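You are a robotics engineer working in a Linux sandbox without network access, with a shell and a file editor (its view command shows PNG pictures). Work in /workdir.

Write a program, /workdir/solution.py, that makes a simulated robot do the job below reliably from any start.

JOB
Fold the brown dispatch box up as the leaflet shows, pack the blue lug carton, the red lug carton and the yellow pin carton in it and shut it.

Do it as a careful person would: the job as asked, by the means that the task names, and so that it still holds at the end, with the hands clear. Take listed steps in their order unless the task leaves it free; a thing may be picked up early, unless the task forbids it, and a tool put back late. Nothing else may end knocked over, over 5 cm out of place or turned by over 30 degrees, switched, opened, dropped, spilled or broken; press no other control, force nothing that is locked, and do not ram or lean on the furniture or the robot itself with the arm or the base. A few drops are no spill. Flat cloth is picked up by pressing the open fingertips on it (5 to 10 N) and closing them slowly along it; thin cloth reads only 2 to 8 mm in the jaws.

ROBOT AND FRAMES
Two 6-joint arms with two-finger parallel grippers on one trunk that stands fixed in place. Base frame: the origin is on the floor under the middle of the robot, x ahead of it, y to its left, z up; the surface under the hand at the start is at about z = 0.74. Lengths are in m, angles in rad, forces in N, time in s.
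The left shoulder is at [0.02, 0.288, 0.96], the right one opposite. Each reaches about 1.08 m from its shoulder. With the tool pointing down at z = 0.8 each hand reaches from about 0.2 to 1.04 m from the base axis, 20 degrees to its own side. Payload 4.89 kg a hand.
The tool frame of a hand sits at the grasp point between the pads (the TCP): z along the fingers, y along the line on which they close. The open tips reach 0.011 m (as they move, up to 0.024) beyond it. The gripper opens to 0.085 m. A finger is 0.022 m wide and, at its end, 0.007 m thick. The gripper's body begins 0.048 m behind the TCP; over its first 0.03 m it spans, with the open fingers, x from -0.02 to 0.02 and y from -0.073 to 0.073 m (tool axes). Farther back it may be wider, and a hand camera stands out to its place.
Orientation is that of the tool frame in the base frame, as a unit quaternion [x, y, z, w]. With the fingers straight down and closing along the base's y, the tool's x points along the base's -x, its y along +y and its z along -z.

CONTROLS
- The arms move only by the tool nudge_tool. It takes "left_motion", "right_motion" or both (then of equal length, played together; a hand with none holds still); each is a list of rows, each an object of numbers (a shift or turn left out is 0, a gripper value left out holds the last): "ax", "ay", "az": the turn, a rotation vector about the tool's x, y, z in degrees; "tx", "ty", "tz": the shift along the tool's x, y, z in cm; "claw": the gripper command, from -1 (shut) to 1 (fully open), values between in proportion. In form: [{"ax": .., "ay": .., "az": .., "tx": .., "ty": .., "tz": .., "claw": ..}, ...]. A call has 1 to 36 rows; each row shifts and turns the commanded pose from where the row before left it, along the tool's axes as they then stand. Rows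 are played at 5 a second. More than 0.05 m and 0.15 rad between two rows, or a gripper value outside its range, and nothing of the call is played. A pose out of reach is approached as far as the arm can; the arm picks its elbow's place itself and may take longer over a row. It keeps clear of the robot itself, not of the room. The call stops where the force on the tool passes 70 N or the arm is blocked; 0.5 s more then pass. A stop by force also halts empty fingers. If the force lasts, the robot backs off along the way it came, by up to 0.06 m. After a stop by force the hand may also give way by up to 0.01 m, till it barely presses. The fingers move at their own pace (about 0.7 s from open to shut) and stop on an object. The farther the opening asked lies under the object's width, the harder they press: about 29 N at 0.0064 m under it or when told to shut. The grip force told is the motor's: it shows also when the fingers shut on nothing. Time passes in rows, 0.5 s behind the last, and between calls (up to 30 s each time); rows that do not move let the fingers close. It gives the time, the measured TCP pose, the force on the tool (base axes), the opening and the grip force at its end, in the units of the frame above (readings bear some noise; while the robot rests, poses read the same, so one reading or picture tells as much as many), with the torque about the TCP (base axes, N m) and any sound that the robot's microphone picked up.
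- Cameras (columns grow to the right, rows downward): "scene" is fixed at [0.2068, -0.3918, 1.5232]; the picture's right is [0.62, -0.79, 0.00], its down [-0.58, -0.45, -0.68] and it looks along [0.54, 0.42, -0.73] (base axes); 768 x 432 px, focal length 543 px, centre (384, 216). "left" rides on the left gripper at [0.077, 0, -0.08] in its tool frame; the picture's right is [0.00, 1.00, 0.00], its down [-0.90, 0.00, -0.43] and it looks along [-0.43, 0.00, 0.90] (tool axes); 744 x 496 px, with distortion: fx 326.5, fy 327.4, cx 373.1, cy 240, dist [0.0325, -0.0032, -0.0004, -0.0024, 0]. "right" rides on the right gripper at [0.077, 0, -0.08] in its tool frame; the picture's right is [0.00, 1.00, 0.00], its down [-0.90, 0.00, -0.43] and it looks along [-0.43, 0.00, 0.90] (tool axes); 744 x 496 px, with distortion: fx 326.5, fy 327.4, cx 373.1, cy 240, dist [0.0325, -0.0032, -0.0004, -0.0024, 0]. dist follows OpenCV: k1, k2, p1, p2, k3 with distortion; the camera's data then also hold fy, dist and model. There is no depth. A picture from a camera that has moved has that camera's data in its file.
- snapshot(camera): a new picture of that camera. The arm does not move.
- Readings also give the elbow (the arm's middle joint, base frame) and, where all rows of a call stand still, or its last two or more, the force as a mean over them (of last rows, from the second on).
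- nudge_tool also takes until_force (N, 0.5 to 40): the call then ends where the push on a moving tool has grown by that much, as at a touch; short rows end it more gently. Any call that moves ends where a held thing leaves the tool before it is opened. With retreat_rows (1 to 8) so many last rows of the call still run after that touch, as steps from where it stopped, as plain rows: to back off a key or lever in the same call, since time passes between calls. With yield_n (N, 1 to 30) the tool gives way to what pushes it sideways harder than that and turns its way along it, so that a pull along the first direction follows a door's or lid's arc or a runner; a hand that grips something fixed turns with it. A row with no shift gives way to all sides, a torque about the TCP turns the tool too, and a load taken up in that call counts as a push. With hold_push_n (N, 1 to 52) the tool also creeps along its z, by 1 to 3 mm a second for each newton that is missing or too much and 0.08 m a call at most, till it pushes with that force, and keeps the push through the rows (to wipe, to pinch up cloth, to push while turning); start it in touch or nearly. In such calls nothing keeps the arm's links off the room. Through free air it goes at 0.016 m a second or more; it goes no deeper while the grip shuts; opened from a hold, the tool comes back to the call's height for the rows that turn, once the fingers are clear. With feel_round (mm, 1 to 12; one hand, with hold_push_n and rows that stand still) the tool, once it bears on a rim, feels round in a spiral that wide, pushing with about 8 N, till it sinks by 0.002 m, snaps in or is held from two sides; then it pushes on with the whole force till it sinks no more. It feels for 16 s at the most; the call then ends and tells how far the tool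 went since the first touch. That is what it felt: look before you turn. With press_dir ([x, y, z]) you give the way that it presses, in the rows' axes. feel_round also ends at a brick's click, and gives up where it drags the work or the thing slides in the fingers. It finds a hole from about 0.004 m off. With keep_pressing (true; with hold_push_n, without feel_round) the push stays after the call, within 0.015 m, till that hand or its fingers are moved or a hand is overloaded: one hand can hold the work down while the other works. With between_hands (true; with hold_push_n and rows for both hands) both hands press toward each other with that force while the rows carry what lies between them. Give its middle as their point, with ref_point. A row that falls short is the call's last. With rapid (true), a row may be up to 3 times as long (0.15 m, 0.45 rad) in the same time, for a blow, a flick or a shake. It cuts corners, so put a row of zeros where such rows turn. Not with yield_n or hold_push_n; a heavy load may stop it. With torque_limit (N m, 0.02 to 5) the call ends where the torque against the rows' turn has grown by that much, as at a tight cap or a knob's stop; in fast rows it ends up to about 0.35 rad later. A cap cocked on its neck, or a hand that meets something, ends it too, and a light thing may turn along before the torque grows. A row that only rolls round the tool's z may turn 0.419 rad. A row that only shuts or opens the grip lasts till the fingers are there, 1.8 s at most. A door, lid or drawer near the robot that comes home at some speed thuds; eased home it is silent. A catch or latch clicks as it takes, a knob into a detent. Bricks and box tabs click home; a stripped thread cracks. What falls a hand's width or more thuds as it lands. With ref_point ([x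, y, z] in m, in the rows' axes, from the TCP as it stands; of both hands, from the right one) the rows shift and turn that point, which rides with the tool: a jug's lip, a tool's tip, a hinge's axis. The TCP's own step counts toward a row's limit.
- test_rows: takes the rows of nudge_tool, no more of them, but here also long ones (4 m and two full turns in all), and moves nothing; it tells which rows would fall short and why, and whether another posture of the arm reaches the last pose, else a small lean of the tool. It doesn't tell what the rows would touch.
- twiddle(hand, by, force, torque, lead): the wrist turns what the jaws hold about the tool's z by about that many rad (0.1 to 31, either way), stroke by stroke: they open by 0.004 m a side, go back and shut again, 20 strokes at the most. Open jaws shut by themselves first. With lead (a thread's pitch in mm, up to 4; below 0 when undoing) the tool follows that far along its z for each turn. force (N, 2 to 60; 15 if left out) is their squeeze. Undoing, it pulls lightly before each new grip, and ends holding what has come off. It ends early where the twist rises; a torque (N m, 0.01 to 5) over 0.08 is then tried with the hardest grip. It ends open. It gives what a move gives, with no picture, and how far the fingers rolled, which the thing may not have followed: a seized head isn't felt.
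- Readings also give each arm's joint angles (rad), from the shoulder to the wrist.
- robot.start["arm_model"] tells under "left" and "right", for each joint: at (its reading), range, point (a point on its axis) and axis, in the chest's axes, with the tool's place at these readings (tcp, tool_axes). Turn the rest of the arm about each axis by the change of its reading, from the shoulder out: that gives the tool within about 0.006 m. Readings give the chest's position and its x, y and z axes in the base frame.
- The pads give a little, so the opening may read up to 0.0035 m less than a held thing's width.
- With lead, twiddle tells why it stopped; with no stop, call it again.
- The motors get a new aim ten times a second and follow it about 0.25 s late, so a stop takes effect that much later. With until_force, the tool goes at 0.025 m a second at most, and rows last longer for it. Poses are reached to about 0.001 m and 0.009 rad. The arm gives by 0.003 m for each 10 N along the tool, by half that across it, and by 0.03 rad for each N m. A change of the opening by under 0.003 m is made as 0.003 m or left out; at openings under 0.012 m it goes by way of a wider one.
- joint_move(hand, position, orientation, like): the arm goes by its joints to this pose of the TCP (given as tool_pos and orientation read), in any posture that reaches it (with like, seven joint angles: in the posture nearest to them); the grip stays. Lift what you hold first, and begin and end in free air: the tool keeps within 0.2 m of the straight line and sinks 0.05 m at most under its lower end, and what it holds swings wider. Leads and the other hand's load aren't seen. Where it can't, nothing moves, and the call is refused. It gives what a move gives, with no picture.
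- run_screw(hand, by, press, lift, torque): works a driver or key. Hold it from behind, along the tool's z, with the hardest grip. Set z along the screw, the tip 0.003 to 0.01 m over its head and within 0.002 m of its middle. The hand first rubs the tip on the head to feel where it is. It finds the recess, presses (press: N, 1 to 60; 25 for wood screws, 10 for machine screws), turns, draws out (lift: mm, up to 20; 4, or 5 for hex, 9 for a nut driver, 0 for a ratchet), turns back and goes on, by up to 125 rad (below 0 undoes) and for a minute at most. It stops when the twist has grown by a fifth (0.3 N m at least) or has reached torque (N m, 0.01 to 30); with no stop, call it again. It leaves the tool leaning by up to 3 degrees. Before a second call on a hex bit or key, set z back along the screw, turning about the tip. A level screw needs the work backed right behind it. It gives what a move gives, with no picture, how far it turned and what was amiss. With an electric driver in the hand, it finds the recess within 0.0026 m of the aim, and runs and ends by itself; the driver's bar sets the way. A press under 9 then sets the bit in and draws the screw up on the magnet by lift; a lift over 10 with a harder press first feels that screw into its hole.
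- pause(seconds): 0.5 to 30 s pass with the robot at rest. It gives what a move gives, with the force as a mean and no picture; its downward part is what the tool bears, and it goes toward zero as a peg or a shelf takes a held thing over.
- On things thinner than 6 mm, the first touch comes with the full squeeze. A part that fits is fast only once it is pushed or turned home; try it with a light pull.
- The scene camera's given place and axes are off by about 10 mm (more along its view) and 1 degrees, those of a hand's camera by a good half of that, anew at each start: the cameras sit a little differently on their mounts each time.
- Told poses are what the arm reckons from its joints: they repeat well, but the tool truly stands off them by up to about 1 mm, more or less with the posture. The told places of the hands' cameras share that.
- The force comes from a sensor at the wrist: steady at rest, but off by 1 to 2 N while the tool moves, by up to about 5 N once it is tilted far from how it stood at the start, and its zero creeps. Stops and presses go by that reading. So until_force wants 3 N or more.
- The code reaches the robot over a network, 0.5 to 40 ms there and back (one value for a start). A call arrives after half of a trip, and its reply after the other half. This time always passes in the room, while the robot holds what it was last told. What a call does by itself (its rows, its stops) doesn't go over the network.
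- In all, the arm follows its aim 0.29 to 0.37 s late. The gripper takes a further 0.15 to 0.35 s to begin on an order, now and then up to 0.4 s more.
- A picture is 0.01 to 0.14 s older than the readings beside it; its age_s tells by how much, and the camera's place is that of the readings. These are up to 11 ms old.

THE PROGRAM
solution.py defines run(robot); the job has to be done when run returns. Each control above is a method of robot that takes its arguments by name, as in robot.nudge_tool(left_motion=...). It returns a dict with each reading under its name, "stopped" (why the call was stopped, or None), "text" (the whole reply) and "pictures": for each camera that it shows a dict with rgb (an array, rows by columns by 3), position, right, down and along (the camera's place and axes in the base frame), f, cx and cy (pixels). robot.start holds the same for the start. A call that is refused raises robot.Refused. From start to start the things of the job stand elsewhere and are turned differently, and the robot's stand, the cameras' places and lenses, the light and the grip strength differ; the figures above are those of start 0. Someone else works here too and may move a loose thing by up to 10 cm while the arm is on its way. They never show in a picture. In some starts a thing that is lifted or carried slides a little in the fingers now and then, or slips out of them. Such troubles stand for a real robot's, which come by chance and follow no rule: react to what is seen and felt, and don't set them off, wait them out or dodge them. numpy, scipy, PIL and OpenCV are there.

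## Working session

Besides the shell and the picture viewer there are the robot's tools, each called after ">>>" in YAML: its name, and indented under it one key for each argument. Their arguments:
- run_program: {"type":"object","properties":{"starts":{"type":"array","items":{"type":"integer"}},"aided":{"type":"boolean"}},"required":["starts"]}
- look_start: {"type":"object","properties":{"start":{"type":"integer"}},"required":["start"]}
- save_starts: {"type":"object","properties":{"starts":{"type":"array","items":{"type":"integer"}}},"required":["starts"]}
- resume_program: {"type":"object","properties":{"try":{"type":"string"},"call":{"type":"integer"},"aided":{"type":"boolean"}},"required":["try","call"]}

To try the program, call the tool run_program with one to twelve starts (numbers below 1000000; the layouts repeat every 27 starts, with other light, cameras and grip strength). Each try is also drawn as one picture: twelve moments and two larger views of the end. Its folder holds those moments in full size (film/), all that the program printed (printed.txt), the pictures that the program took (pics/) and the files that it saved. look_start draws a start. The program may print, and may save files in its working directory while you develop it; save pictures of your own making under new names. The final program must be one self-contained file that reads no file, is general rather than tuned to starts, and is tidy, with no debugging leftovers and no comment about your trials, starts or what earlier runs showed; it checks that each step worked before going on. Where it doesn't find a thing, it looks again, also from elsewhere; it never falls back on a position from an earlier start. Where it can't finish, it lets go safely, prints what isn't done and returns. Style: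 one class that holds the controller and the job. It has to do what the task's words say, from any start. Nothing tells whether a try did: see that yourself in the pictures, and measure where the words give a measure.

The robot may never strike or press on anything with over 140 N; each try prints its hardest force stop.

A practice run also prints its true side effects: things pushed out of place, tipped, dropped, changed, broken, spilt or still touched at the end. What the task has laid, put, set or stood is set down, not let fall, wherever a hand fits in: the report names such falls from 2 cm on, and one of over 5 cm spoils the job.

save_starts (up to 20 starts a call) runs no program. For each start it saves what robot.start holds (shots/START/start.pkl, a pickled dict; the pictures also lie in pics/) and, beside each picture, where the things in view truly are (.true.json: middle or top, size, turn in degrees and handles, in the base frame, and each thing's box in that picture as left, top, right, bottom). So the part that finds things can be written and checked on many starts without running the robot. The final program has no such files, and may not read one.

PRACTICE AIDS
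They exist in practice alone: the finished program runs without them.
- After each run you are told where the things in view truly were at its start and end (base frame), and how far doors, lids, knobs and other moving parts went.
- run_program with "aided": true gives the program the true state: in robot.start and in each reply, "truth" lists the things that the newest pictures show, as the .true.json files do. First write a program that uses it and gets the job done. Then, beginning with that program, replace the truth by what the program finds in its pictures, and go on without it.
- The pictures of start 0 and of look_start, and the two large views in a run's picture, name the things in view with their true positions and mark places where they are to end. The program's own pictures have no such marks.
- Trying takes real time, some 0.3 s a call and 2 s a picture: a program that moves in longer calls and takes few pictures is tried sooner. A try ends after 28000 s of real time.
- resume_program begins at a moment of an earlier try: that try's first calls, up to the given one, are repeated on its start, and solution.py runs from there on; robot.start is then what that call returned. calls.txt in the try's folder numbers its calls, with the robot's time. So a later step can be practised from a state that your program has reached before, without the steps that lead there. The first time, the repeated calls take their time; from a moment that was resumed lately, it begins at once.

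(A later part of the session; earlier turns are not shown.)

>>> run_program:
  starts: [1,2,4,8,10,11,12,13]
  aided: true

```text
start 1: the program ran to its end; ended at 1042 s after 508 calls; force stops 0; side effects: none; picture: runs/045_start1/film.png
truly, at the start (base frame, m): brown dispatch box middle [0.725, -0.069, 0.741], turned -74.0 degrees; blue lug carton middle [0.577, -0.289, 0.752], turned 155.0 degrees; brown dispatch box inside top [0.726, -0.068, 0.743], turned -74.0 degrees; red lug carton middle [0.778, -0.288, 0.752], turned 99.0 degrees; yellow pin carton middle [0.742, 0.158, 0.752], turned 79.0 degrees; brown dispatch box left side middle [0.692, 0.046, 0.741], turned to 0.0 degrees (shut 90.0, open 0.0); brown dispatch box left back ear middle [0.784, 0.072, 0.741], turned to 0.0 degrees (shut 90.0, open 0.0); brown dispatch box left front ear middle [0.596, 0.018, 0.741], turned to -0.0 degrees (shut 90.0, open 0.0); brown dispatch box right front ear middle [0.662, -0.21, 0.741], turned to -0.0 degrees (shut 90.0, open 0.0); brown dispatch box left lid wing middle [0.878, 0.089, 0.741], turned to 0.0 degrees (shut 90.0, open 0.0); brown dispatch box right side middle [0.757, -0.183, 0.741], turned to 0.0 degrees (shut 90.0, open 0.0); brown dispatch box back wall middle [0.818, -0.042, 0.741], turned to -0.0 degrees (shut 90.0, open 0.0); brown dispatch box front wall middle [0.631, -0.095, 0.741], turned to -0.0 degrees (shut 90.0, open 0.0); brown dispatch box wall top middle [0.607, -0.102, 0.741], turned to -0.0 degrees (shut 90.0, open 0.0); brown dispatch box inner wall middle [0.582, -0.109, 0.741], turned to 0.0 degrees (shut 90.0, open 0.0); brown dispatch box lid middle [0.906, -0.017, 0.741], turned to 0.0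 degrees (shut 90.0, open 0.0)
truly, at the end (base frame, m): brown dispatch box middle [0.603, -0.039, 0.741], turned -89.0 degrees; brown dispatch box right lid wing middle [0.609, -0.131, 0.77], turned to 90.0 degrees (shut 90.0, open 0.0); brown dispatch box left lid wing middle [0.606, 0.053, 0.77], turned to 91.4 degrees (shut 90.0, open 0.0); brown dispatch box right side middle [0.605, -0.135, 0.764], turned to 90.8 degrees (shut 90.0, open 0.0); brown dispatch box left side middle [0.602, 0.057, 0.764], turned to 90.6 degrees (shut 90.0, open 0.0); brown dispatch box lid middle [0.611, -0.039, 0.787], turned to 92.4 degrees (shut 90.0, open 0.0); brown dispatch box wall top middle [0.532, -0.04, 0.787], turned to 86.6 degrees (shut 90.0, open 0.0); brown dispatch box back wall middle [0.679, -0.037, 0.764], turned to 87.1 degrees (shut 90.0, open 0.0); brown dispatch box lid flap middle [0.541, -0.04, 0.769], turned to 87.0 degrees (shut 90.0, open 0.0); brown dispatch box inner wall middle [0.536, -0.04, 0.765], turned to 92.5 degrees (shut 90.0, open 0.0); brown dispatch box front wall middle [0.529, -0.04, 0.764], turned to 89.3 degrees (shut 90.0, open 0.0)
truly, parts that move: brown dispatch box left side turns from 90 (shut) to 0 (open) degrees: 0 at the start, 0 to 156 on the way, 90.6 at the end; brown dispatch box left back ear turns from 90 (shut) to 0 (open) degrees: 0 at the start, -63.5 to 152.7 on the way, 89.4 at the end; brown dispatch box left front ear turns from 90 (shut) to 0 (open) degrees: -0 at the start, -63.6 to 152.2 on the way, 89.6 at the end; brown dispatch box right front ear turns from 90 (shut) to 0 (open) degrees: -0 at the start, -63.4 to 152.7 on the way, 89.6 at the end; brown dispatch box left lid wing turns from 90 (shut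) to 0 (open) degrees: 0 at the start, 0 to 156.2 on the way, 91.4 at the end; brown dispatch box right side turns from 90 (shut) to 0 (open) degrees: 0 at the start, 0 to 155.9 on the way, 90.8 at the end; brown dispatch box back wall turns from 90 (shut) to 0 (open) degrees: -0 at the start, -1.5 to 90.6 on the way, 87.1 at the end; brown dispatch box front wall turns from 90 (shut) to 0 (open) degrees: -0 at the start, -0 to 90.7 on the way, 89.3 at the end
The box is folded, packed and shut.

start 2: the program ran to its end; ended at 981 s after 460 calls; force stops 0; side effects: none; picture: runs/045_start2/film.png
truly, at the start (base frame, m): brown dispatch box middle [0.68, 0.066, 0.741], turned -102.0 degrees; blue lug carton middle [0.622, -0.148, 0.752], turned 125.0 degrees; brown dispatch box inside top [0.682, 0.066, 0.743], turned -102.0 degrees; red lug carton middle [0.804, -0.178, 0.752], turned 1.0 degrees; yellow pin carton middle [0.645, 0.343, 0.752], turned -70.0 degrees; brown dispatch box left front ear middle [0.609, 0.203, 0.741], turned to -0.0 degrees (shut 90.0, open 0.0); brown dispatch box left side middle [0.706, 0.182, 0.741], turned to 0.0 degrees (shut 90.0, open 0.0); brown dispatch box right front ear middle [0.558, -0.029, 0.741], turned to -0.0 degrees (shut 90.0, open 0.0); brown dispatch box inner wall middle [0.536, 0.097, 0.741], turned to 0.0 degrees (shut 90.0, open 0.0); brown dispatch box wall top middle [0.56, 0.092, 0.741], turned to -0.0 degrees (shut 90.0, open 0.0); brown dispatch box front wall middle [0.586, 0.087, 0.741], turned to -0.0 degrees (shut 90.0, open 0.0); brown dispatch box right side middle [0.655, -0.051, 0.741], turned to 0.0 degrees (shut 90.0, open 0.0); brown dispatch box left back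 ear middle [0.8, 0.162, 0.741], turned to 0.0 degrees (shut 90.0, open 0.0); brown dispatch box right back ear middle [0.749, -0.071, 0.741], turned to 0.0 degrees (shut 90.0, open 0.0)
truly, at the end (base frame, m): brown dispatch box middle [0.604, 0.021, 0.741], turned -88.0 degrees; brown dispatch box right lid wing middle [0.611, -0.071, 0.77], turned to 89.9 degrees (shut 90.0, open 0.0); brown dispatch box left lid wing middle [0.606, 0.113, 0.77], turned to 91.0 degrees (shut 90.0, open 0.0); brown dispatch box right side middle [0.607, -0.075, 0.764], turned to 91.6 degrees (shut 90.0, open 0.0); brown dispatch box left side middle [0.601, 0.117, 0.764], turned to 90.8 degrees (shut 90.0, open 0.0); brown dispatch box lid middle [0.611, 0.021, 0.787], turned to 92.8 degrees (shut 90.0, open 0.0); brown dispatch box wall top middle [0.533, 0.019, 0.787], turned to 86.6 degrees (shut 90.0, open 0.0); brown dispatch box back wall middle [0.679, 0.023, 0.764], turned to 87.2 degrees (shut 90.0, open 0.0); brown dispatch box lid flap middle [0.541, 0.019, 0.768], turned to 86.7 degrees (shut 90.0, open 0.0); brown dispatch box inner wall middle [0.537, 0.019, 0.765], turned to 92.5 degrees (shut 90.0, open 0.0); brown dispatch box front wall middle [0.53, 0.019, 0.764], turned to 89.4 degrees (shut 90.0, open 0.0)
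truly, parts that move: brown dispatch box left front ear turns from 90 (shut) to 0 (open) degrees: -0 at the start, -64.8 to 153.2 on the way, 89.6 at the end; brown dispatch box left side turns from 90 (shut) to 0 (open) degrees: 0 at the start, 0 to 156.4 on the way, 90.8 at the end; brown dispatch box right front ear turns from 90 (shut) to 0 (open) degrees: -0 at the start, -64.4 to 153.1 on the way, 89.6 at the end; brown dispatch box inner wall turns from 90 (shut) to 0 (open) degrees: 0 at the start, 0 to 108.7 on the way, 92.5 at the end; brown dispatch box wall top turns from 90 (shut) to 0 (open) degrees: -0 at the start, -0 to 98.9 on the way, 86.6 at the end; brown dispatch box front wall turns from 90 (shut) to 0 (open) degrees: -0 at the start, -0 to 90.8 on the way, 89.4 at the end; brown dispatch box right side turns from 90 (shut) to 0 (open) degrees: 0 at the start, 0 to 156.2 on the way, 91.6 at the end; brown dispatch box left back ear turns from 90 (shut) to 0 (open) degrees: 0 at the start, -64.8 to 153.3 on the way, 89.4 at the end
The box is folded, packed and shut.

start 4: the program ran to its end; ended at 971 s after 468 calls; force stops 0; side effects: none; picture: runs/045_start4/film.png
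truly, at the start (base frame, m): brown dispatch box middle [0.668, -0.035, 0.741], turned -82.0 degrees; blue lug carton middle [0.599, -0.239, 0.752], turned 111.0 degrees; brown dispatch box inside top [0.67, -0.035, 0.743], turned -82.0 degrees; red lug carton middle [0.758, -0.25, 0.752], turned -122.0 degrees; yellow pin carton middle [0.716, 0.2, 0.752], turned 45.0 degrees; brown dispatch box right front ear middle [0.586, -0.167, 0.741], turned to -0.0 degrees (shut 90.0, open 0.0); brown dispatch box left side middle [0.651, 0.083, 0.741], turned to 0.0 degrees (shut 90.0, open 0.0); brown dispatch box left back ear middle [0.747, 0.096, 0.741], turned to 0.0 degrees (shut 90.0, open 0.0); brown dispatch box left front ear middle [0.553, 0.069, 0.741], turned to -0.0 degrees (shut 90.0, open 0.0); brown dispatch box right side middle [0.685, -0.153, 0.741], turned to 0.0 degrees (shut 90.0, open 0.0); brown dispatch box inner wall middle [0.521, -0.055, 0.741], turned to -0.0 degrees (shut 90.0, open 0.0); brown dispatch box left lid wing middle [0.842, 0.1, 0.741], turned to 0.0 degrees (shut 90.0, open 0.0); brown dispatch box wall top middle [0.546, -0.052, 0.741], turned to -0.0 degrees (shut 90.0, open 0.0); brown dispatch box front wall middle [0.572, -0.048, 0.741], turned to -0.0 degrees (shut 90.0, open 0.0); brown dispatch box back wall middle [0.764, -0.021, 0.741], turned to -0.0 degrees (shut 90.0, open 0.0); brown dispatch box right back ear middle [0.78, -0.139, 0.741], turned to 0.0 degrees (shut 90.0, open 0.0)
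truly, at the end (base frame, m): brown dispatch box middle [0.601, -0.032, 0.741], turned -89.0 degrees; brown dispatch box left lid wing middle [0.604, 0.059, 0.77], turned to 91.3 degrees (shut 90.0, open 0.0); brown dispatch box right lid wing middle [0.606, -0.124, 0.77], turned to 90.3 degrees (shut 90.0, open 0.0); brown dispatch box left side middle [0.6, 0.064, 0.764], turned to 90.9 degrees (shut 90.0, open 0.0); brown dispatch box right side middle [0.602, -0.128, 0.764], turned to 91.6 degrees (shut 90.0, open 0.0); brown dispatch box lid middle [0.608, -0.032, 0.787], turned to 92.3 degrees (shut 90.0, open 0.0); brown dispatch box wall top middle [0.53, -0.033, 0.787], turned to 87.7 degrees (shut 90.0, open 0.0); brown dispatch box back wall middle [0.676, -0.032, 0.764], turned to 87.1 degrees (shut 90.0, open 0.0); brown dispatch box lid flap middle [0.538, -0.033, 0.77], turned to 86.8 degrees (shut 90.0, open 0.0); brown dispatch box inner wall middle [0.534, -0.033, 0.765], turned to 91.7 degrees (shut 90.0, open 0.0); brown dispatch box front wall middle [0.527, -0.033, 0.764], turned to 89.4 degrees (shut 90.0, open 0.0)
truly, parts that move: brown dispatch box right front ear turns from 90 (shut) to 0 (open) degrees: -0 at the start, -63.9 to 152.8 on the way, 89.6 at the end; brown dispatch box left side turns from 90 (shut) to 0 (open) degrees: 0 at the start, 0 to 156.6 on the way, 90.9 at the end; brown dispatch box left back ear turns from 90 (shut) to 0 (open) degrees: 0 at the start, -65.4 to 152.7 on the way, 89.4 at the end; brown dispatch box left front ear turns from 90 (shut) to 0 (open) degrees: -0 at the start, -65.5 to 153.3 on the way, 89.6 at the end; brown dispatch box right side turns from 90 (shut) to 0 (open) degrees: 0 at the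 start, 0 to 156.1 on the way, 91.6 at the end; brown dispatch box inner wall turns from 90 (shut) to 0 (open) degrees: -0 at the start, -0 to 108.7 on the way, 91.7 at the end; brown dispatch box left lid wing turns from 90 (shut) to 0 (open) degrees: 0 at the start, 0 to 156 on the way, 91.3 at the end; brown dispatch box wall top turns from 90 (shut) to 0 (open) degrees: -0 at the start, -0 to 99.1 on the way, 87.7 at the end
The box is folded, packed and shut.

start 8: the program ran to its end; ended at 954 s after 485 calls; force stops 0; side effects: none; picture: runs/045_start8/film.png
truly, at the start (base frame, m): brown dispatch box middle [0.65, -0.023, 0.741], turned -99.0 degrees; blue lug carton middle [0.608, -0.232, 0.752], turned -145.0 degrees; brown dispatch box inside top [0.651, -0.023, 0.743], turned -99.0 degrees; red lug carton middle [0.729, -0.243, 0.752], turned 49.0 degrees; yellow pin carton middle [0.679, 0.216, 0.752], turned 59.0 degrees; brown dispatch box right side middle [0.631, -0.14, 0.741], turned to 0.0 degrees (shut 90.0, open 0.0); brown dispatch box right front ear middle [0.533, -0.125, 0.741], turned to -0.0 degrees (shut 90.0, open 0.0); brown dispatch box left front ear middle [0.57, 0.11, 0.741], turned to -0.0 degrees (shut 90.0, open 0.0); brown dispatch box left side middle [0.668, 0.095, 0.741], turned to 0.0 degrees (shut 90.0, open 0.0); brown dispatch box right back ear middle [0.726, -0.155, 0.741], turned to 0.0 degrees (shut 90.0, open 0.0); brown dispatch box left back ear middle [0.763, 0.08, 0.741], turned to 0.0 degrees (shut 90.0, open 0.0); brown dispatch box front wall middle [0.554, -0.007, 0.741], turned to -0.0 degrees (shut 90.0, open 0.0); brown dispatch box wall top middle [0.529, -0.003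, 0.741], turned to -0.0 degrees (shut 90.0, open 0.0); brown dispatch box inner wall middle [0.503, 0.001, 0.741], turned to -0.0 degrees (shut 90.0, open 0.0); brown dispatch box right lid wing middle [0.821, -0.16, 0.741], turned to 0.0 degrees (shut 90.0, open 0.0); brown dispatch box back wall middle [0.745, -0.038, 0.741], turned to -0.0 degrees (shut 90.0, open 0.0)
truly, at the end (base frame, m): brown dispatch box middle [0.607, -0.014, 0.741], turned -87.0 degrees; brown dispatch box left lid wing middle [0.606, 0.078, 0.769], turned to 90.6 degrees (shut 90.0, open 0.0); brown dispatch box right lid wing middle [0.616, -0.106, 0.769], turned to 89.5 degrees (shut 90.0, open 0.0); brown dispatch box right side middle [0.611, -0.11, 0.764], turned to 91.5 degrees (shut 90.0, open 0.0); brown dispatch box left side middle [0.602, 0.082, 0.764], turned to 90.8 degrees (shut 90.0, open 0.0); brown dispatch box lid middle [0.614, -0.014, 0.786], turned to 93.1 degrees (shut 90.0, open 0.0); brown dispatch box wall top middle [0.536, -0.018, 0.787], turned to 87.2 degrees (shut 90.0, open 0.0); brown dispatch box back wall middle [0.682, -0.011, 0.764], turned to 87.2 degrees (shut 90.0, open 0.0); brown dispatch box lid flap middle [0.544, -0.017, 0.767], turned to 86.4 degrees (shut 90.0, open 0.0); brown dispatch box inner wall middle [0.539, -0.018, 0.765], turned to 91.9 degrees (shut 90.0, open 0.0); brown dispatch box front wall middle [0.532, -0.018, 0.764], turned to 89.4 degrees (shut 90.0, open 0.0)
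truly, parts that move: brown dispatch box right side turns from 90 (shut) to 0 (open) degrees: 0 at the start, 0 to 156.1 on the way, 91.5 at the end; brown dispatch box right front ear turns from 90 (shut) to 0 (open) degrees: -0 at the start, -64.1 to 153.1 on the way, 89.6 at the end; brown dispatch box left front ear turns from 90 (shut) to 0 (open) degrees: -0 at the start, -65.7 to 152.6 on the way, 89.6 at the end; brown dispatch box left side turns from 90 (shut) to 0 (open) degrees: 0 at the start, 0 to 156.6 on the way, 90.8 at the end; brown dispatch box right back ear turns from 90 (shut) to 0 (open) degrees: 0 at the start, -64.1 to 152.7 on the way, 89.4 at the end; brown dispatch box left back ear turns from 90 (shut) to 0 (open) degrees: 0 at the start, -65.6 to 152.3 on the way, 89.4 at the end; brown dispatch box front wall turns from 90 (shut) to 0 (open) degrees: -0 at the start, -0 to 90.7 on the way, 89.4 at the end; brown dispatch box wall top turns from 90 (shut) to 0 (open) degrees: -0 at the start, -0 to 99 on the way, 87.2 at the end
The box is folded, packed and shut.

start 10: the program ran to its end; ended at 963 s after 459 calls; force stops 0; side effects: none; picture: runs/045_start10/film.png
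truly, at the start (base frame, m): brown dispatch box middle [0.732, 0.013, 0.741], turned -75.0 degrees; blue lug carton middle [0.753, -0.189, 0.752], turned -100.0 degrees; brown dispatch box inside top [0.734, 0.013, 0.743], turned -75.0 degrees; red lug carton middle [0.909, -0.132, 0.752], turned 166.0 degrees; yellow pin carton middle [0.807, 0.341, 0.752], turned -91.0 degrees; brown dispatch box right front ear middle [0.667, -0.128, 0.741], turned to -0.0 degrees (shut 90.0, open 0.0); brown dispatch box right side middle [0.763, -0.102, 0.741], turned to 0.0 degrees (shut 90.0, open 0.0); brown dispatch box left side middle [0.702, 0.128, 0.741], turned to 0.0 degrees (shut 90.0, open 0.0); brown dispatch box left front ear middle [0.606, 0.103, 0.741], turned to -0.0 degrees (shut 90.0, open 0.0); brown dispatch box left back ear middle [0.795, 0.152, 0.741], turned to 0.0 degrees (shut 90.0, open 0.0); brown dispatch box right back ear middle [0.856, -0.077, 0.741], turned to 0.0 degrees (shut 90.0, open 0.0); brown dispatch box wall top middle [0.614, -0.018, 0.741], turned to -0.0 degrees (shut 90.0, open 0.0); brown dispatch box inner wall middle [0.589, -0.025, 0.741], turned to -0.0 degrees (shut 90.0, open 0.0); brown dispatch box front wall middle [0.639, -0.012, 0.741], turned to -0.0 degrees (shut 90.0, open 0.0); brown dispatch box left lid wing middle [0.889, 0.167, 0.741], turned to 0.0 degrees (shut 90.0, open 0.0); brown dispatch box back wall middle [0.826, 0.038, 0.741], turned to -0.0 degrees (shut 90.0, open 0.0)
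truly, at the end (base frame, m): brown dispatch box middle [0.703, 0.016, 0.741], turned -89.0 degrees; brown dispatch box left lid wing middle [0.705, 0.108, 0.77], turned to 90.3 degrees (shut 90.0, open 0.0); brown dispatch box right lid wing middle [0.709, -0.075, 0.77], turned to 91.7 degrees (shut 90.0, open 0.0); brown dispatch box left side middle [0.701, 0.112, 0.764], turned to 90.7 degrees (shut 90.0, open 0.0); brown dispatch box right side middle [0.705, -0.08, 0.764], turned to 91.0 degrees (shut 90.0, open 0.0); brown dispatch box lid middle [0.71, 0.016, 0.787], turned to 92.5 degrees (shut 90.0, open 0.0); brown dispatch box wall top middle [0.632, 0.015, 0.787], turned to 86.1 degrees (shut 90.0, open 0.0); brown dispatch box back wall middle [0.778, 0.018, 0.764], turned to 87.1 degrees (shut 90.0, open 0.0); brown dispatch box lid flap middle [0.64, 0.015, 0.769], turned to 87.0 degrees (shut 90.0, open 0.0); brown dispatch box inner wall middle [0.635, 0.015, 0.765], turned to 93.0 degrees (shut 90.0, open 0.0); brown dispatch box front wall middle [0.628, 0.015, 0.764], turned to 89.4 degrees (shut 90.0, open 0.0)
truly, parts that move: brown dispatch box right front ear turns from 90 (shut) to 0 (open) degrees: -0 at the start, -56.8 to 152.8 on the way, 89.6 at the end; brown dispatch box right side turns from 90 (shut) to 0 (open) degrees: 0 at the start, 0 to 153.9 on the way, 91 at the end; brown dispatch box left side turns from 90 (shut) to 0 (open) degrees: 0 at the start, 0 to 154.7 on the way, 90.7 at the end; brown dispatch box left front ear turns from 90 (shut) to 0 (open) degrees: -0 at the start, -59.4 to 153.2 on the way, 89.6 at the end; brown dispatch box left back ear turns from 90 (shut) to 0 (open) degrees: 0 at the start, -59.3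 to 153 on the way, 89.4 at the end; brown dispatch box right back ear turns from 90 (shut) to 0 (open) degrees: 0 at the start, -56.7 to 153.1 on the way, 89.4 at the end; brown dispatch box wall top turns from 90 (shut) to 0 (open) degrees: -0 at the start, -0 to 98.8 on the way, 86.1 at the end; brown dispatch box inner wall turns from 90 (shut) to 0 (open) degrees: -0 at the start, -0 to 108.6 on the way, 93 at the end
The box is folded, packed and shut.

start 11: the program ran to its end; ended at 944 s after 447 calls; force stops 0; side effects: none; picture: runs/045_start11/film.png
truly, at the start (base frame, m): brown dispatch box middle [0.734, -0.119, 0.741], turned -95.0 degrees; blue lug carton middle [0.631, -0.334, 0.752], turned -30.0 degrees; brown dispatch box inside top [0.735, -0.119, 0.743], turned -95.0 degrees; red lug carton middle [0.814, -0.353, 0.752], turned 86.0 degrees; yellow pin carton middle [0.708, 0.099, 0.752], turned -107.0 degrees; brown dispatch box left front ear middle [0.646, 0.009, 0.741], turned to -0.0 degrees (shut 90.0, open 0.0); brown dispatch box left side middle [0.745, 0.0, 0.741], turned to 0.0 degrees (shut 90.0, open 0.0); brown dispatch box inner wall middle [0.586, -0.105, 0.741], turned to 0.0 degrees (shut 90.0, open 0.0); brown dispatch box wall top middle [0.612, -0.107, 0.741], turned to -0.0 degrees (shut 90.0, open 0.0); brown dispatch box front wall middle [0.637, -0.11, 0.741], turned to -0.0 degrees (shut 90.0, open 0.0); brown dispatch box left back ear middle [0.841, -0.01, 0.741], turned to 0.0 degrees (shut 90.0, open 0.0); brown dispatch box right front ear middle [0.624, -0.228, 0.741], turned to -0.0 degrees (shut 90.0, open 0.0); brown dispatch box right side middle [0.722, -0.238, 0.741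], turned to 0.0 degrees (shut 90.0, open 0.0); brown dispatch box right back ear middle [0.818, -0.246, 0.741], turned to 0.0 degrees (shut 90.0, open 0.0)
truly, at the end (base frame, m): brown dispatch box middle [0.654, -0.033, 0.741], turned -89.0 degrees; brown dispatch box inside top [0.656, -0.033, 0.743], turned -89.0 degrees; brown dispatch box right lid wing middle [0.661, -0.125, 0.77], turned to 90.4 degrees (shut 90.0, open 0.0); brown dispatch box left lid wing middle [0.657, 0.059, 0.77], turned to 89.0 degrees (shut 90.0, open 0.0); brown dispatch box right side middle [0.657, -0.129, 0.764], turned to 91.6 degrees (shut 90.0, open 0.0); brown dispatch box left side middle [0.652, 0.063, 0.764], turned to 90.9 degrees (shut 90.0, open 0.0); brown dispatch box lid middle [0.662, -0.033, 0.787], turned to 92.6 degrees (shut 90.0, open 0.0); brown dispatch box wall top middle [0.583, -0.035, 0.787], turned to 86.9 degrees (shut 90.0, open 0.0); brown dispatch box back wall middle [0.73, -0.032, 0.764], turned to 87.1 degrees (shut 90.0, open 0.0); brown dispatch box lid flap middle [0.592, -0.035, 0.769], turned to 86.8 degrees (shut 90.0, open 0.0); brown dispatch box inner wall middle [0.587, -0.035, 0.765], turned to 92.2 degrees (shut 90.0, open 0.0); brown dispatch box front wall middle [0.58, -0.035, 0.764], turned to 89.4 degrees (shut 90.0, open 0.0)
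truly, parts that move: brown dispatch box left front ear turns from 90 (shut) to 0 (open) degrees: -0 at the start, -65.6 to 153 on the way, 89.6 at the end; brown dispatch box left side turns from 90 (shut) to 0 (open) degrees: 0 at the start, 0 to 156.6 on the way, 90.9 at the end; brown dispatch box inner wall turns from 90 (shut) to 0 (open) degrees: 0 at the start, 0 to 108.9 on the way, 92.2 at the end; brown dispatch box wall top turns from 90 (shut) to 0 (open) degrees: -0 at the start, -0 to 99.1 on the way, 86.9 at the end; brown dispatch box front wall turns from 90 (shut) to 0 (open) degrees: -0 at the start, -0 to 90.7 on the way, 89.4 at the end; brown dispatch box left back ear turns from 90 (shut) to 0 (open) degrees: 0 at the start, -65.6 to 152.9 on the way, 89.4 at the end; brown dispatch box right front ear turns from 90 (shut) to 0 (open) degrees: -0 at the start, -62.8 to 153.1 on the way, 89.6 at the end; brown dispatch box right side turns from 90 (shut) to 0 (open) degrees: 0 at the start, 0 to 155.7 on the way, 91.6 at the end
The box is folded, packed and shut.

start 12: the program ran to its end; ended at 1034 s after 511 calls; force stops 0; side effects: none; picture: runs/045_start12/film.png
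truly, at the start (base frame, m): brown dispatch box middle [0.716, -0.06, 0.741], turned -109.0 degrees; blue lug carton middle [0.666, -0.285, 0.752], turned -84.0 degrees; brown dispatch box inside top [0.717, -0.06, 0.743], turned -109.0 degrees; red lug carton middle [0.792, -0.266, 0.752], turned -125.0 degrees; yellow pin carton middle [0.748, 0.173, 0.752], turned -173.0 degrees; brown dispatch box right side middle [0.677, -0.172, 0.741], turned to 0.0 degrees (shut 90.0, open 0.0); brown dispatch box right back ear middle [0.768, -0.204, 0.741], turned to 0.0 degrees (shut 90.0, open 0.0); brown dispatch box right front ear middle [0.583, -0.14, 0.741], turned to -0.0 degrees (shut 90.0, open 0.0); brown dispatch box left front ear middle [0.661, 0.085, 0.741], turned to -0.0 degrees (shut 90.0, open 0.0); brown dispatch box right lid wing middle [0.861, -0.225, 0.741], turned to 0.0 degrees (shut 90.0, open 0.0); brown dispatch box left side middle [0.755, 0.053, 0.741], turned to 0.0 degrees (shut 90.0, open 0.0); brown dispatch box inner wall middle [0.576, -0.011, 0.741], turned to 0.0 degrees (shut 90.0, open 0.0); brown dispatch box wall top middle [0.6, -0.02, 0.741], turned to -0.0 degrees (shut 90.0, open 0.0); brown dispatch box front wall middle [0.624, -0.028, 0.741], turned to -0.0 degrees (shut 90.0, open 0.0); brown dispatch box back wall middle [0.807, -0.092, 0.741], turned to -0.0 degrees (shut 90.0, open 0.0); brown dispatch box lid middle [0.894, -0.122, 0.741], turned to 0.0 degrees (shut 90.0, open 0.0)
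truly, at the end (base frame, m): brown dispatch box middle [0.604, -0.029, 0.741], turned -89.0 degrees; brown dispatch box left lid wing middle [0.606, 0.062, 0.769], turned to 91.3 degrees (shut 90.0, open 0.0); brown dispatch box right lid wing middle [0.61, -0.121, 0.769], turned to 90.3 degrees (shut 90.0, open 0.0); brown dispatch box right side middle [0.605, -0.125, 0.764], turned to 91.6 degrees (shut 90.0, open 0.0); brown dispatch box left side middle [0.602, 0.067, 0.764], turned to 90.5 degrees (shut 90.0, open 0.0); brown dispatch box lid middle [0.611, -0.029, 0.786], turned to 93.1 degrees (shut 90.0, open 0.0); brown dispatch box wall top middle [0.533, -0.031, 0.787], turned to 89.6 degrees (shut 90.0, open 0.0); brown dispatch box back wall middle [0.679, -0.028, 0.764], turned to 87.2 degrees (shut 90.0, open 0.0); brown dispatch box lid flap middle [0.541, -0.031, 0.768], turned to 86.3 degrees (shut 90.0, open 0.0); brown dispatch box inner wall middle [0.536, -0.031, 0.764], turned to 89.7 degrees (shut 90.0, open 0.0); brown dispatch box front wall middle [0.529, -0.031, 0.764], turned to 89.4 degrees (shut 90.0, open 0.0)
truly, parts that move: brown dispatch box right side turns from 90 (shut) to 0 (open) degrees: 0 at the start, 0 to 156 on the way, 91.6 at the end; brown dispatch box right back ear turns from 90 (shut) to 0 (open) degrees: 0 at the start, -63.7 to 152.7 on the way, 89.5 at the end; brown dispatch box right front ear turns from 90 (shut) to 0 (open) degrees: -0 at the start, -63.8 to 153.1 on the way, 89.6 at the end; brown dispatch box left front ear turns from 90 (shut) to 0 (open) degrees: -0 at the start, -59.6 to 153.2 on the way, 89.6 at the end; brown dispatch box right lid wing turns from 90 (shut) to 0 (open) degrees: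 0 at the start, 0 to 154.6 on the way, 90.3 at the end; brown dispatch box left side turns from 90 (shut) to 0 (open) degrees: 0 at the start, 0 to 154.8 on the way, 90.5 at the end; brown dispatch box inner wall turns from 90 (shut) to 0 (open) degrees: 0 at the start, 0 to 108.9 on the way, 89.7 at the end; brown dispatch box wall top turns from 90 (shut) to 0 (open) degrees: -0 at the start, -0 to 99 on the way, 89.6 at the end
The box is folded, packed and shut.

start 13: the program ran to its end; ended at 964 s after 470 calls; force stops 0; side effects: none; picture: runs/045_start13/film.png
truly, at the start (base frame, m): brown dispatch box middle [0.701, -0.025, 0.741], turned -72.0 degrees; blue lug carton middle [0.617, -0.23, 0.752], turned 170.0 degrees; brown dispatch box inside top [0.703, -0.025, 0.743], turned -72.0 degrees; red lug carton middle [0.741, -0.245, 0.752], turned 170.0 degrees; yellow pin carton middle [0.724, 0.219, 0.752], turned -70.0 degrees; brown dispatch box right front ear middle [0.644, -0.17, 0.741], turned to -0.0 degrees (shut 90.0, open 0.0); brown dispatch box left side middle [0.664, 0.088, 0.741], turned to 0.0 degrees (shut 90.0, open 0.0); brown dispatch box left front ear middle [0.569, 0.056, 0.741], turned to -0.0 degrees (shut 90.0, open 0.0); brown dispatch box left back ear middle [0.755, 0.118, 0.741], turned to 0.0 degrees (shut 90.0, open 0.0); brown dispatch box right side middle [0.739, -0.138, 0.741], turned to 0.0 degrees (shut 90.0, open 0.0); brown dispatch box inner wall middle [0.561, -0.072, 0.741], turned to 0.0 degrees (shut 90.0, open 0.0); brown dispatch box wall top middle [0.585, -0.064, 0.741], turned to -0.0 degrees (shut 90.0, open 0.0); brown dispatch box front wall middle [0.609, -0.056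, 0.741], turned to -0.0 degrees (shut 90.0, open 0.0); brown dispatch box left lid wing middle [0.848, 0.138, 0.741], turned to 0.0 degrees (shut 90.0, open 0.0); brown dispatch box right back ear middle [0.83, -0.108, 0.741], turned to 0.0 degrees (shut 90.0, open 0.0); brown dispatch box back wall middle [0.793, 0.005, 0.741], turned to -0.0 degrees (shut 90.0, open 0.0)
truly, at the end (base frame, m): brown dispatch box middle [0.605, -0.017, 0.741], turned -88.0 degrees; brown dispatch box left lid wing middle [0.607, 0.075, 0.77], turned to 89.7 degrees (shut 90.0, open 0.0); brown dispatch box right lid wing middle [0.612, -0.109, 0.77], turned to 90.8 degrees (shut 90.0, open 0.0); brown dispatch box left side middle [0.602, 0.079, 0.764], turned to 90.7 degrees (shut 90.0, open 0.0); brown dispatch box right side middle [0.608, -0.113, 0.764], turned to 90.9 degrees (shut 90.0, open 0.0); brown dispatch box lid middle [0.612, -0.017, 0.787], turned to 92.6 degrees (shut 90.0, open 0.0); brown dispatch box wall top middle [0.534, -0.019, 0.787], turned to 86.6 degrees (shut 90.0, open 0.0); brown dispatch box back wall middle [0.68, -0.015, 0.764], turned to 87.1 degrees (shut 90.0, open 0.0); brown dispatch box lid flap middle [0.542, -0.019, 0.769], turned to 86.8 degrees (shut 90.0, open 0.0); brown dispatch box inner wall middle [0.538, -0.019, 0.765], turned to 92.4 degrees (shut 90.0, open 0.0); brown dispatch box front wall middle [0.531, -0.019, 0.764], turned to 89.4 degrees (shut 90.0, open 0.0)
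truly, parts that move: brown dispatch box right front ear turns from 90 (shut) to 0 (open) degrees: -0 at the start, -60.1 to 153.3 on the way, 89.6 at the end; brown dispatch box left side turns from 90 (shut) to 0 (open) degrees: 0 at the start, 0 to 155.9 on the way, 90.7 at the end; brown dispatch box left front ear turns from 90 (shut) to 0 (open) degrees: -0 at the start, -63.3 to 152.9 on the way, 89.6 at the end; brown dispatch box left back ear turns from 90 (shut) to 0 (open) degrees: 0 at the start, -63.3 to 152.9 on the way, 89.4 at the end; brown dispatch box right side turns from 90 (shut) to 0 (open) degrees: 0 at the start, 0 to 154.9 on the way, 90.9 at the end; brown dispatch box inner wall turns from 90 (shut) to 0 (open) degrees: 0 at the start, 0 to 109.2 on the way, 92.4 at the end; brown dispatch box wall top turns from 90 (shut) to 0 (open) degrees: -0 at the start, -0 to 98.7 on the way, 86.6 at the end; brown dispatch box front wall turns from 90 (shut) to 0 (open) degrees: -0 at the start, -0 to 90.7 on the way, 89.4 at the end
The box is folded, packed and shut.
```

```bash
cd /workdir && python3 sm.py 045
```

```text
== 045_start1 [(0:0 1:36 2:103 3:156 4:167 5:222 6:302 7:320 8:415 9:483)]
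   END 508 t 1041.9 BW=87 FLAP=87 FW=89 IW=92 LBE=89 LFE=90 LID=92 LS=91 LW=91 RFE=90 RS=91 RW=90 WT=87
   The box is folded, packed and shut.
== 045_start2 [(0:0 1:36 2:82 3:134 4:145 5:199 6:242 7:260 8:354 9:435)]
   END 460 t 980.1 BW=87 FLAP=87 LBE=89 LFE=90 LID=93 LS=91 LW=91 RBE=90 RFE=90 RS=92 RW=90 WT=87
   The box is folded, packed and shut.
== 045_start4 [(0:0 1:36 2:103 3:155 4:166 5:220 6:261 7:279 8:375 9:443)]
   END 468 t 970.4 BW=87 LBE=89 LFE=90 LID=92 LS=91 LW=91 RBE=90 RFE=90 RS=92 RW=90 WT=88
   The box is folded, packed and shut.
== 045_start8 [(0:0 1:36 2:82 3:134 4:145 5:199 6:240 7:258 8:352 9:460)]
   8  >> 361 ['stopped in row 2 (right hand): the held thing left the tool; the commanded pose is now the measured one']
   8  >> 401 ['stopped in row 9 (right hand): the held thing left the tool; the commanded pose is now the measured one']
   END 485 t 953.0 BW=87 LBE=89 LFE=90 LID=93 LS=91 LW=91 RBE=89 RFE=90 RS=92 RW=90 WT=87
   The box is folded, packed and shut.
== 045_start10 [(0:0 1:36 2:84 3:136 4:147 5:202 6:243 7:261 8:356 9:434)]
   END 459 t 962.6 BW=87 LBE=89 LFE=90 LID=92 LS=91 LW=90 RBE=89 RFE=90 RS=91 RW=92 WT=86
   The box is folded, packed and shut.
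== 045_start11 [(0:0 1:36 2:82 3:135 4:146 5:200 6:241 7:259 8:354 9:422)]
   END 447 t 942.9 BW=87 LBE=89 LFE=90 LID=93 LS=91 LW=89 RBE=90 RFE=90 RS=92 RW=90 WT=87
   The box is folded, packed and shut.
== 045_start12 [(0:0 1:36 2:133 3:186 4:197 5:251 6:291 7:309 8:403 9:486)]
   1  >> 95 ['stopped in row 6 (right hand): the held thing left the tool; the commanded pose is now the measured one']
   8  box 405 2 True [0.83] [600.7 -29.2 -0.3] err [-0.3 1.8 -0.3] {'BW': 38} | IW=90 LBE=90 LFE=90 LS=90 LW=94 RBE=90 RFE=90 RS=92 RW=92 WT=88
   8  box 428 2 True [0.84] [600.8 -29.2 -0.4] err [-0.2 1.8 -0.4] {'BW': 38} | IW=90 LBE=90 LFE=90 LS=90 LW=94 RBE=90 RFE=90 RS=92 RW=92 WT=88
   8  >> 435 ['stopped in row 2 (right hand): the held thing left the tool; the commanded pose is now the measured one']
   8  box 443 2 True [0.84] [600.8 -29.3 -0.3] err [-0.2 1.7 -0.3] {'BW': 38} | IW=90 LBE=90 LFE=90 LS=90 LW=94 RBE=90 RFE=90 RS=92 RW=92 WT=88
   9  box 509 2 True [0.84] [604.2 -27.9 0.9] err [ 0.2 1.1 -0.1] {'BW': 87, 'LID': 92} | BW=87 LBE=89 LFE=90 LID=93 LS=90 LW=91 RBE=90 RFE=90 RS=92 RW=90 WT=90
   END 511 t 1033.1 BW=87 LBE=89 LFE=90 LID=93 LS=90 LW=91 RBE=90 RFE=90 RS=92 RW=90 WT=90
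   The box is folded, packed and shut.
== 045_start13 [(0:0 1:36 2:103 3:155 4:166 5:221 6:264 7:282 8:377 9:445)]
   END 470 t 963.0 BW=87 LBE=89 LFE=90 LID=93 LS=91 LW=90 RBE=89 RFE=90 RS=91 RW=91 WT=87
   The box is folded, packed and shut.
```

```bash
cd /workdir && awk '/^STEP 5/,/^STEP 6/' runs/045_start1/log.txt | sed 's/  */ /g; s/LBE=[0-9-]* //; s/RBE=[0-9-]* //; s/LS=[0-9-]* //; s/RS=[0-9-]* //; s/ e \[[^]]*\]//' | cut -c1-135 | sed -n '8,100p'
```

```text
 m 229 r roll_wall ok p [-191.8 -22.3 -20.7] F [ 0.4 -0.1 2.7] oF 25.0 w 0.0 17 LFE=88 RFE=89 RS=91
 m 230 r roll_wall ok p [-84.4 -21.8 79.6] F [-1.4 0.1 1.7] oF 24.9 w 0.0 17 FW=86 IW=6 LFE=89 RFE=89 WT=7
 m 231 r roll_wall ok p [-38.9 -21.5 33.5] F [ 2.8 -0.3 8.3] oF 24.0 w 0.0 18 FW=91 IW=19 LFE=94 RFE=94 WT=98
 m 233 r roll_wall ok p [-130.9 -21.5 83.6] F [1.4 0.1 0.2] oF 25.1 w 0.0 18 FW=52 IW=9 LFE=90 RFE=90 WT=58
 m 234 r crimp_wall ok p [-111.7 -21.9 80.5] F [ 0.6 -0.2 2.5] oF 24.6 w 85.3 0 FW=52 IW=9 LFE=90 RFE=90 WT=58
 m 235 r crimp_wall ok p [-86.5 -22.5 45.2] F [-0.2 -0.2 2.5] oF 24.8 w 85.3 0 FW=52 IW=9 LFE=90 RFE=90 WT=58
 m 236 r crimp_wall ok p [-41.9 -22.6 55.5] F [-3.6 0.8 2. ] oF 24.6 w 85.3 0 FW=83 IW=9 LFE=90 RFE=90 WT=58
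 m 237 r crimp_wall ok p [-48.6 -22.2 53.1] F [-1.6 -0.9 2.1] oF 23.9 w 73.2 2 FW=84 IW=9 LFE=91 RFE=91 WT=58
 m 238 r crimp_wall ok p [-54.3 -21.9 49.1] F [-2.2 -1.6 3.5] oF 24.4 w 60.8 1 FW=84 IW=9 LFE=91 RFE=91 WT=58
 m 239 r crimp_wall ok p [-54.6 -21.7 43.4] F [-1. -0.3 3.4] oF 24.5 w 53.2 1 FW=85 IW=9 LFE=91 RFE=91 WT=63
 m 240 r crimp_wall ok p [-54. -22.5 35.6] F [-0.1 -0.2 3.1] oF 24.1 w 46.3 0 FW=89 IW=11 LFE=91 RFE=91 WT=78
 m 241 r crimp_wall ok p [-54.4 -22.4 28. ] F [-0.5 2.3 3.8] oF 24.2 w 41.6 1 FW=89 IW=14 LFE=91 RFE=91 WT=94
 m 242 r crimp_wall ok p [-56.6 -22.4 22.6] F [0.6 0.1 7.4] oF 24.5 w 36.4 2 FW=89 IW=26 LFE=91 RFE=91 WT=98
 >> 243 ['stopped in row 3 (right hand): the held thing left the tool; the commanded pose is now the measured one']
 >> 244 ['stopped in row 2 (right hand): the held thing left the tool; the commanded pose is now the measured one']
 m 244 l recover STOP p [14. 27.2 6.4] F [-0.2 0. 2.6] oF 3.4 w 0.0 15 FW=88 IW=47 LFE=90 RFE=90 WT=97
 m 244 r crimp_wall STOP p [-62. -22.4 17.9] F [3.1 0.7 3.4] oF 2.6 w 28.4 1 FW=88 IW=47 LFE=90 RFE=90 WT=97
 m 245 r crimp_wall ok p [-61.5 -22.2 16.3] F [-0.2 -1. 5.1] oF 2.1 w 29.3 2 FW=88 IW=48 LFE=90 RFE=90 WT=97
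 m 246 r crimp_wall ok p [-65.3 -21.9 14.7] F [0.3 1.2 3.1] oF 2.3 w 22.0 5 FW=89 IW=60 LFE=90 RFE=90 WT=98
 m 247 r crimp_wall ok p [-66.7 -22.1 14.8] F [5. 1. 2.7] oF 2.6 w 21.6 20 FW=89 IW=62 LFE=90 RFE=90 WT=96
 m 248 r crimp_wall ok p [-69.8 -22.2 15.1] F [5.6 1.1 3.5] oF 2.5 w 21.1 19 FW=89 IW=63 LFE=90 RFE=90 WT=96
 m 249 r crimp_wall ok p [-69.4 -22.2 15.5] F [2.7 0.8 2.4] oF 2.2 w 26.7 1 FW=88 IW=56 LFE=90 RFE=90 WT=96
 m 250 r crimp_wall ok p [-65.7 -21.6 8. ] F [-4.9 0.4 6.4] oF 2.3 w 28.4 4 FW=89 IW=56 LFE=90 RFE=90 WT=97
 m 251 r crimp_wall ok p [-69.3 -21.5 7.5] F [-0.4 -0.5 4.1] oF 2.7 w 21.6 20 FW=89 IW=77 LFE=90 RFE=90 WT=86
 m 252 r crimp_wall ok p [-68.4 -21.6 6.9] F [3. 0.5 0.8] oF 3.2 w 27.2 1 FW=88 IW=68 LFE=90 RFE=90 WT=90
 m 253 r crimp_wall ok p [-64.8 -22.1 6.4] F [-2. -0.6 1.9] oF 3.0 w 27.6 2 FW=89 IW=64 LFE=90 RFE=90 WT=92
 m 254 r crimp_wall ok p [-69. -21.9 6.9] F [ 3.1 -0.1 2.1] oF 3.7 w 18.8 19 FW=89 IW=87 LFE=90 RFE=90 WT=80
 m 255 r crimp_wall ok p [-68.9 -21.8 7.4] F [ 2.2 -0.3 1.8] oF 3.5 w 26.5 1 FW=88 IW=79 LFE=90 RFE=90 WT=82
 m 256 r crimp_wall ok p [-64.9 -22.5 6.3] F [-2. -0.2 1.6] oF 3.3 w 27.2 3 FW=89 IW=72 LFE=90 RFE=90 WT=83
 m 257 r crimp_wall ok p [-69.3 -22. 6.8] F [-1.1 -0.5 2.4] oF 3.7 w 18.1 20 FW=89 IW=90 LFE=90 RFE=90 WT=78
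 m 258 r crimp_wall ok p [-68.7 -22.2 7. ] F [2.4 0.4 1.2] oF 3.9 w 30.4 1 FW=88 IW=78 LFE=90 RFE=90 WT=80
 m 259 r crimp_wall ok p [-69.2 -22. 98.9] F [ 0.3 0.1 -0.2] oF 3.7 w 30.0 0 FW=52 IW=47 LFE=89 RFE=89 WT=58
 m 260 l perch ok p [ 14. 27.8 109. ] F [ 0.5 -0.5 0.7] oF -0.4 w 0.0 18 FW=52 IW=47 LFE=89 RFE=89 WT=58
 m 261 l perch ok p [ 20.2 111.4 183.6] F [ 1.6 -0.2 0.4] oF 0.3 w 0.0 18 FW=52 IW=47 LFE=89 RFE=89 WT=58
 m 262 r perch ok p [-69.1 -21.9 109.3] F [1.1 0.1 0.2] oF 0.8 w 30.0 0 FW=52 IW=47 LFE=89 RFE=89 WT=58
 m 263 r perch ok p [ 19.9 -110.1 184.1] F [ 1.4 -0.6 1.4] oF 0.3 w 0.0 17 FW=52 IW=47 LFE=89 RFE=89 WT=58
 box 265 2 True [0.91] [629.9 -40.5 0.4] err [-1.1 -0.5 0.4] {'FW': 49, 'WT': 92} | FW=52 IW=47 LFE=89 RFE=89 WT=58
 m 266 l hold_down ok p [ 14.6 27.5 100.6] F [ 0. -0.1 0.2] oF 1.0 w 0.0 17 FW=52 IW=47 LFE=89 RFE=89 WT=58
 m 267 l hold_down ok p [14.8 28. 11.3] F [ 0.1 -0.2 0.8] oF 0.9 w 0.0 18 FW=52 IW=47 LFE=89 RFE=89 WT=58
 m 268 l hold_down ok p [15. 28.1 6.2] F [-1.1 -0.1 4.8] oF 1.2 w 0.0 12 FW=52 IW=47 LFE=89 RFE=89 WT=58
 m 269 l hold_down ok p [14.9 28.1 5.9] F [-5.3 1.2 18.3] oF 1.0 w 0.0 13 FW=52 IW=47 LFE=89 RFE=89 WT=58
 m 270 l hold_down ok p [15. 28.1 5.7] F [-0.9 -0.3 23.8] oF 1.1 w 0.0 12 FW=52 IW=47 LFE=89 RFE=89 WT=58
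 m 271 l hold_down ok p [15. 28.1 5.7] F [ 0.5 -1.4 25.7] oF 1.1 w 0.0 12 FW=52 IW=47 LFE=89 RFE=89 WT=58
 box 272 1 True [0.95] [630.8 -39.9 0.2] err [-0.2 0.1 0.2] {} | FW=52 IW=47 LFE=89 RFE=89 WT=58
 m 273 r crimp_wall ok p [-111.8 -22.5 80.9] F [ 0.5 -0.5 2.7] oF 25.9 w 85.3 0 FW=52 IW=47 LFE=89 RFE=89 WT=58
 m 274 r crimp_wall ok p [-86.1 -22.3 45.2] F [0.3 0. 3.1] oF 26.7 w 85.3 0 FW=52 IW=47 LFE=89 RFE=89 WT=58
 m 275 r crimp_wall ok p [-42.4 -21.9 56.2] F [-3.6 0. 1.9] oF 25.5 w 85.3 0 FW=84 IW=47 LFE=89 RFE=89 WT=58
 m 276 r crimp_wall ok p [-48.6 -22.1 53.4] F [-2.2 -1.1 3.8] oF 25.8 w 72.8 1 FW=85 IW=47 LFE=91 RFE=91 WT=58
 m 277 r crimp_wall ok p [-53.6 -22.1 49.9] F [-1.9 -0.9 4.3] oF 25.3 w 60.3 1 FW=86 IW=47 LFE=91 RFE=91 WT=58
 m 278 r crimp_wall ok p [-55.3 -21.9 43.6] F [-2.3 0.4 2.5] oF 25.8 w 53.2 1 FW=85 IW=47 LFE=91 RFE=91 WT=58
 m 279 r crimp_wall ok p [-54.4 -22.2 35.5] F [-2.6 0.7 0.2] oF 25.3 w 48.0 2 FW=85 IW=47 LFE=91 RFE=91 WT=58
 m 280 r crimp_wall ok p [-54.4 -21.8 27.9] F [-3.6 -0.8 1.8] oF 25.4 w 44.0 2 FW=86 IW=51 LFE=91 RFE=91 WT=63
 >> 281 ['stopped in row 5 (right hand): the held thing left the tool; the commanded pose is now the measured one']
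 m 282 l recover ok p [14.4 27.7 5.6] F [-0.4 2.5 29. ] oF 3.0 w 0.0 12 FW=88 IW=58 LFE=91 RFE=91 WT=74
 m 282 r crimp_wall STOP p [-57.6 -21.8 22.9] F [-2.7 -1. 3. ] oF 29.0 w 34.9 3 FW=88 IW=58 LFE=91 RFE=91 WT=74
 m 283 r crimp_wall ok p [-56.9 -21.5 21.4] F [-2.3 -0.7 4.7] oF 29.0 w 35.1 2 FW=89 IW=58 LFE=91 RFE=91 WT=74
 m 284 r crimp_wall ok p [-61.1 -21.7 16.2] F [0.6 1.3 2.5] oF 29.1 w 28.8 1 FW=87 IW=70 LFE=90 RFE=90 WT=78
 m 285 r crimp_wall ok p [-64.7 -21.7 14.8] F [-0.9 0.2 3.3] oF 28.7 w 20.0 3 FW=89 IW=76 LFE=90 RFE=90 WT=85
 m 286 r crimp_wall ok p [-65.7 -21.7 14.7] F [5.9 1.5 1.7] oF 28.9 w 18.3 9 FW=88 IW=81 LFE=90 RFE=90 WT=84
 m 287 r crimp_wall ok p [-67.2 -22.1 15. ] F [9.9 2.2 1.3] oF 29.2 w 15.3 19 FW=89 IW=94 LFE=90 RFE=90 WT=76
 m 288 r crimp_wall ok p [-67.6 -22. 15.7] F [ 2.5 -0.4 2.2] oF 28.5 w 26.0 1 FW=88 IW=84 LFE=90 RFE=90 WT=76
 m 289 r crimp_wall ok p [-62.9 -22.2 7.2] F [ 1.6 -0.8 2.2] oF 28.7 w 26.0 0 FW=88 IW=79 LFE=90 RFE=90 WT=80
 m 290 r crimp_wall ok p [-70.1 -22.3 7.4] F [-2.3 -2.2 3.1] oF 28.6 w 9.2 22 FW=90 IW=108 LFE=90 RFE=90 WT=72
 m 291 r crimp_wall ok p [-70.6 -22.3 7.7] F [ 0.9 -0.1 0.5] oF 28.7 w 30.4 0 FW=90 IW=100 LFE=90 RFE=90 WT=79
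 m 292 r crimp_wall ok p [-69.4 -21.7 99.9] F [0.6 0.9 0. ] oF 28.8 w 30.4 0 FW=90 IW=100 LFE=90 RFE=90 WT=79
 m 293 r press_tabs ok p [-70.4 -21.3 99.6] F [1.2 0.3 0.3] oF 28.9 w 0.0 16 FW=90 IW=100 LFE=90 RFE=90 WT=79
 m 294 r press_tabs ok p [-70.6 -22.6 55.6] F [0.4 0.2 0.9] oF 29.2 w 0.0 16 FW=90 IW=99 LFE=90 RFE=90 WT=80
 >> 295 ['heard: click, click']
 m 295 r press_tabs ok p [-69.3 -22.6 47.7] F [-0.3 -2.1 19.9] oF 28.3 w 0.0 12 FW=90 IW=93 LFE=90 RFE=90 WT=86
 m 296 r press_tabs ok p [-69.9 -22.2 98.9] F [0.6 0.2 0.3] oF 28.4 w 0.0 16 FW=89 IW=93 LFE=90 RFE=90 WT=86
 m 297 l perch ok p [ 11.3 28. 109.3] F [0.2 0.1 0.1] oF 0.4 w 0.0 18 FW=89 IW=93 LFE=90 RFE=90 WT=86
 m 298 l perch ok p [ 20.8 110. 183.7] F [ 0.7 0.4 -0.1] oF 0.5 w 0.0 18 FW=89 IW=93 LFE=90 RFE=90 WT=86
 m 299 r perch ok p [-69.7 -22.6 108.9] F [ 0.5 -0.1 0.4] oF 0.0 w 0.0 16 FW=89 IW=93 LFE=90 RFE=90 WT=86
 m 300 r perch ok p [ 20.2 -110.4 184.9] F [ 1.1 -0.8 1.1] oF 0.3 w 0.0 16 FW=89 IW=93 LFE=90 RFE=90 WT=86
 box 302 2 True [0.91] [630.7 -41.6 0.8] err [-1.3 -1.6 0.8] {'FW': 89, 'WT': 84} | FW=89 IW=93 LFE=90 RFE=90 WT=86
STEP 6 raising the back wall call 302 t 640.0
```

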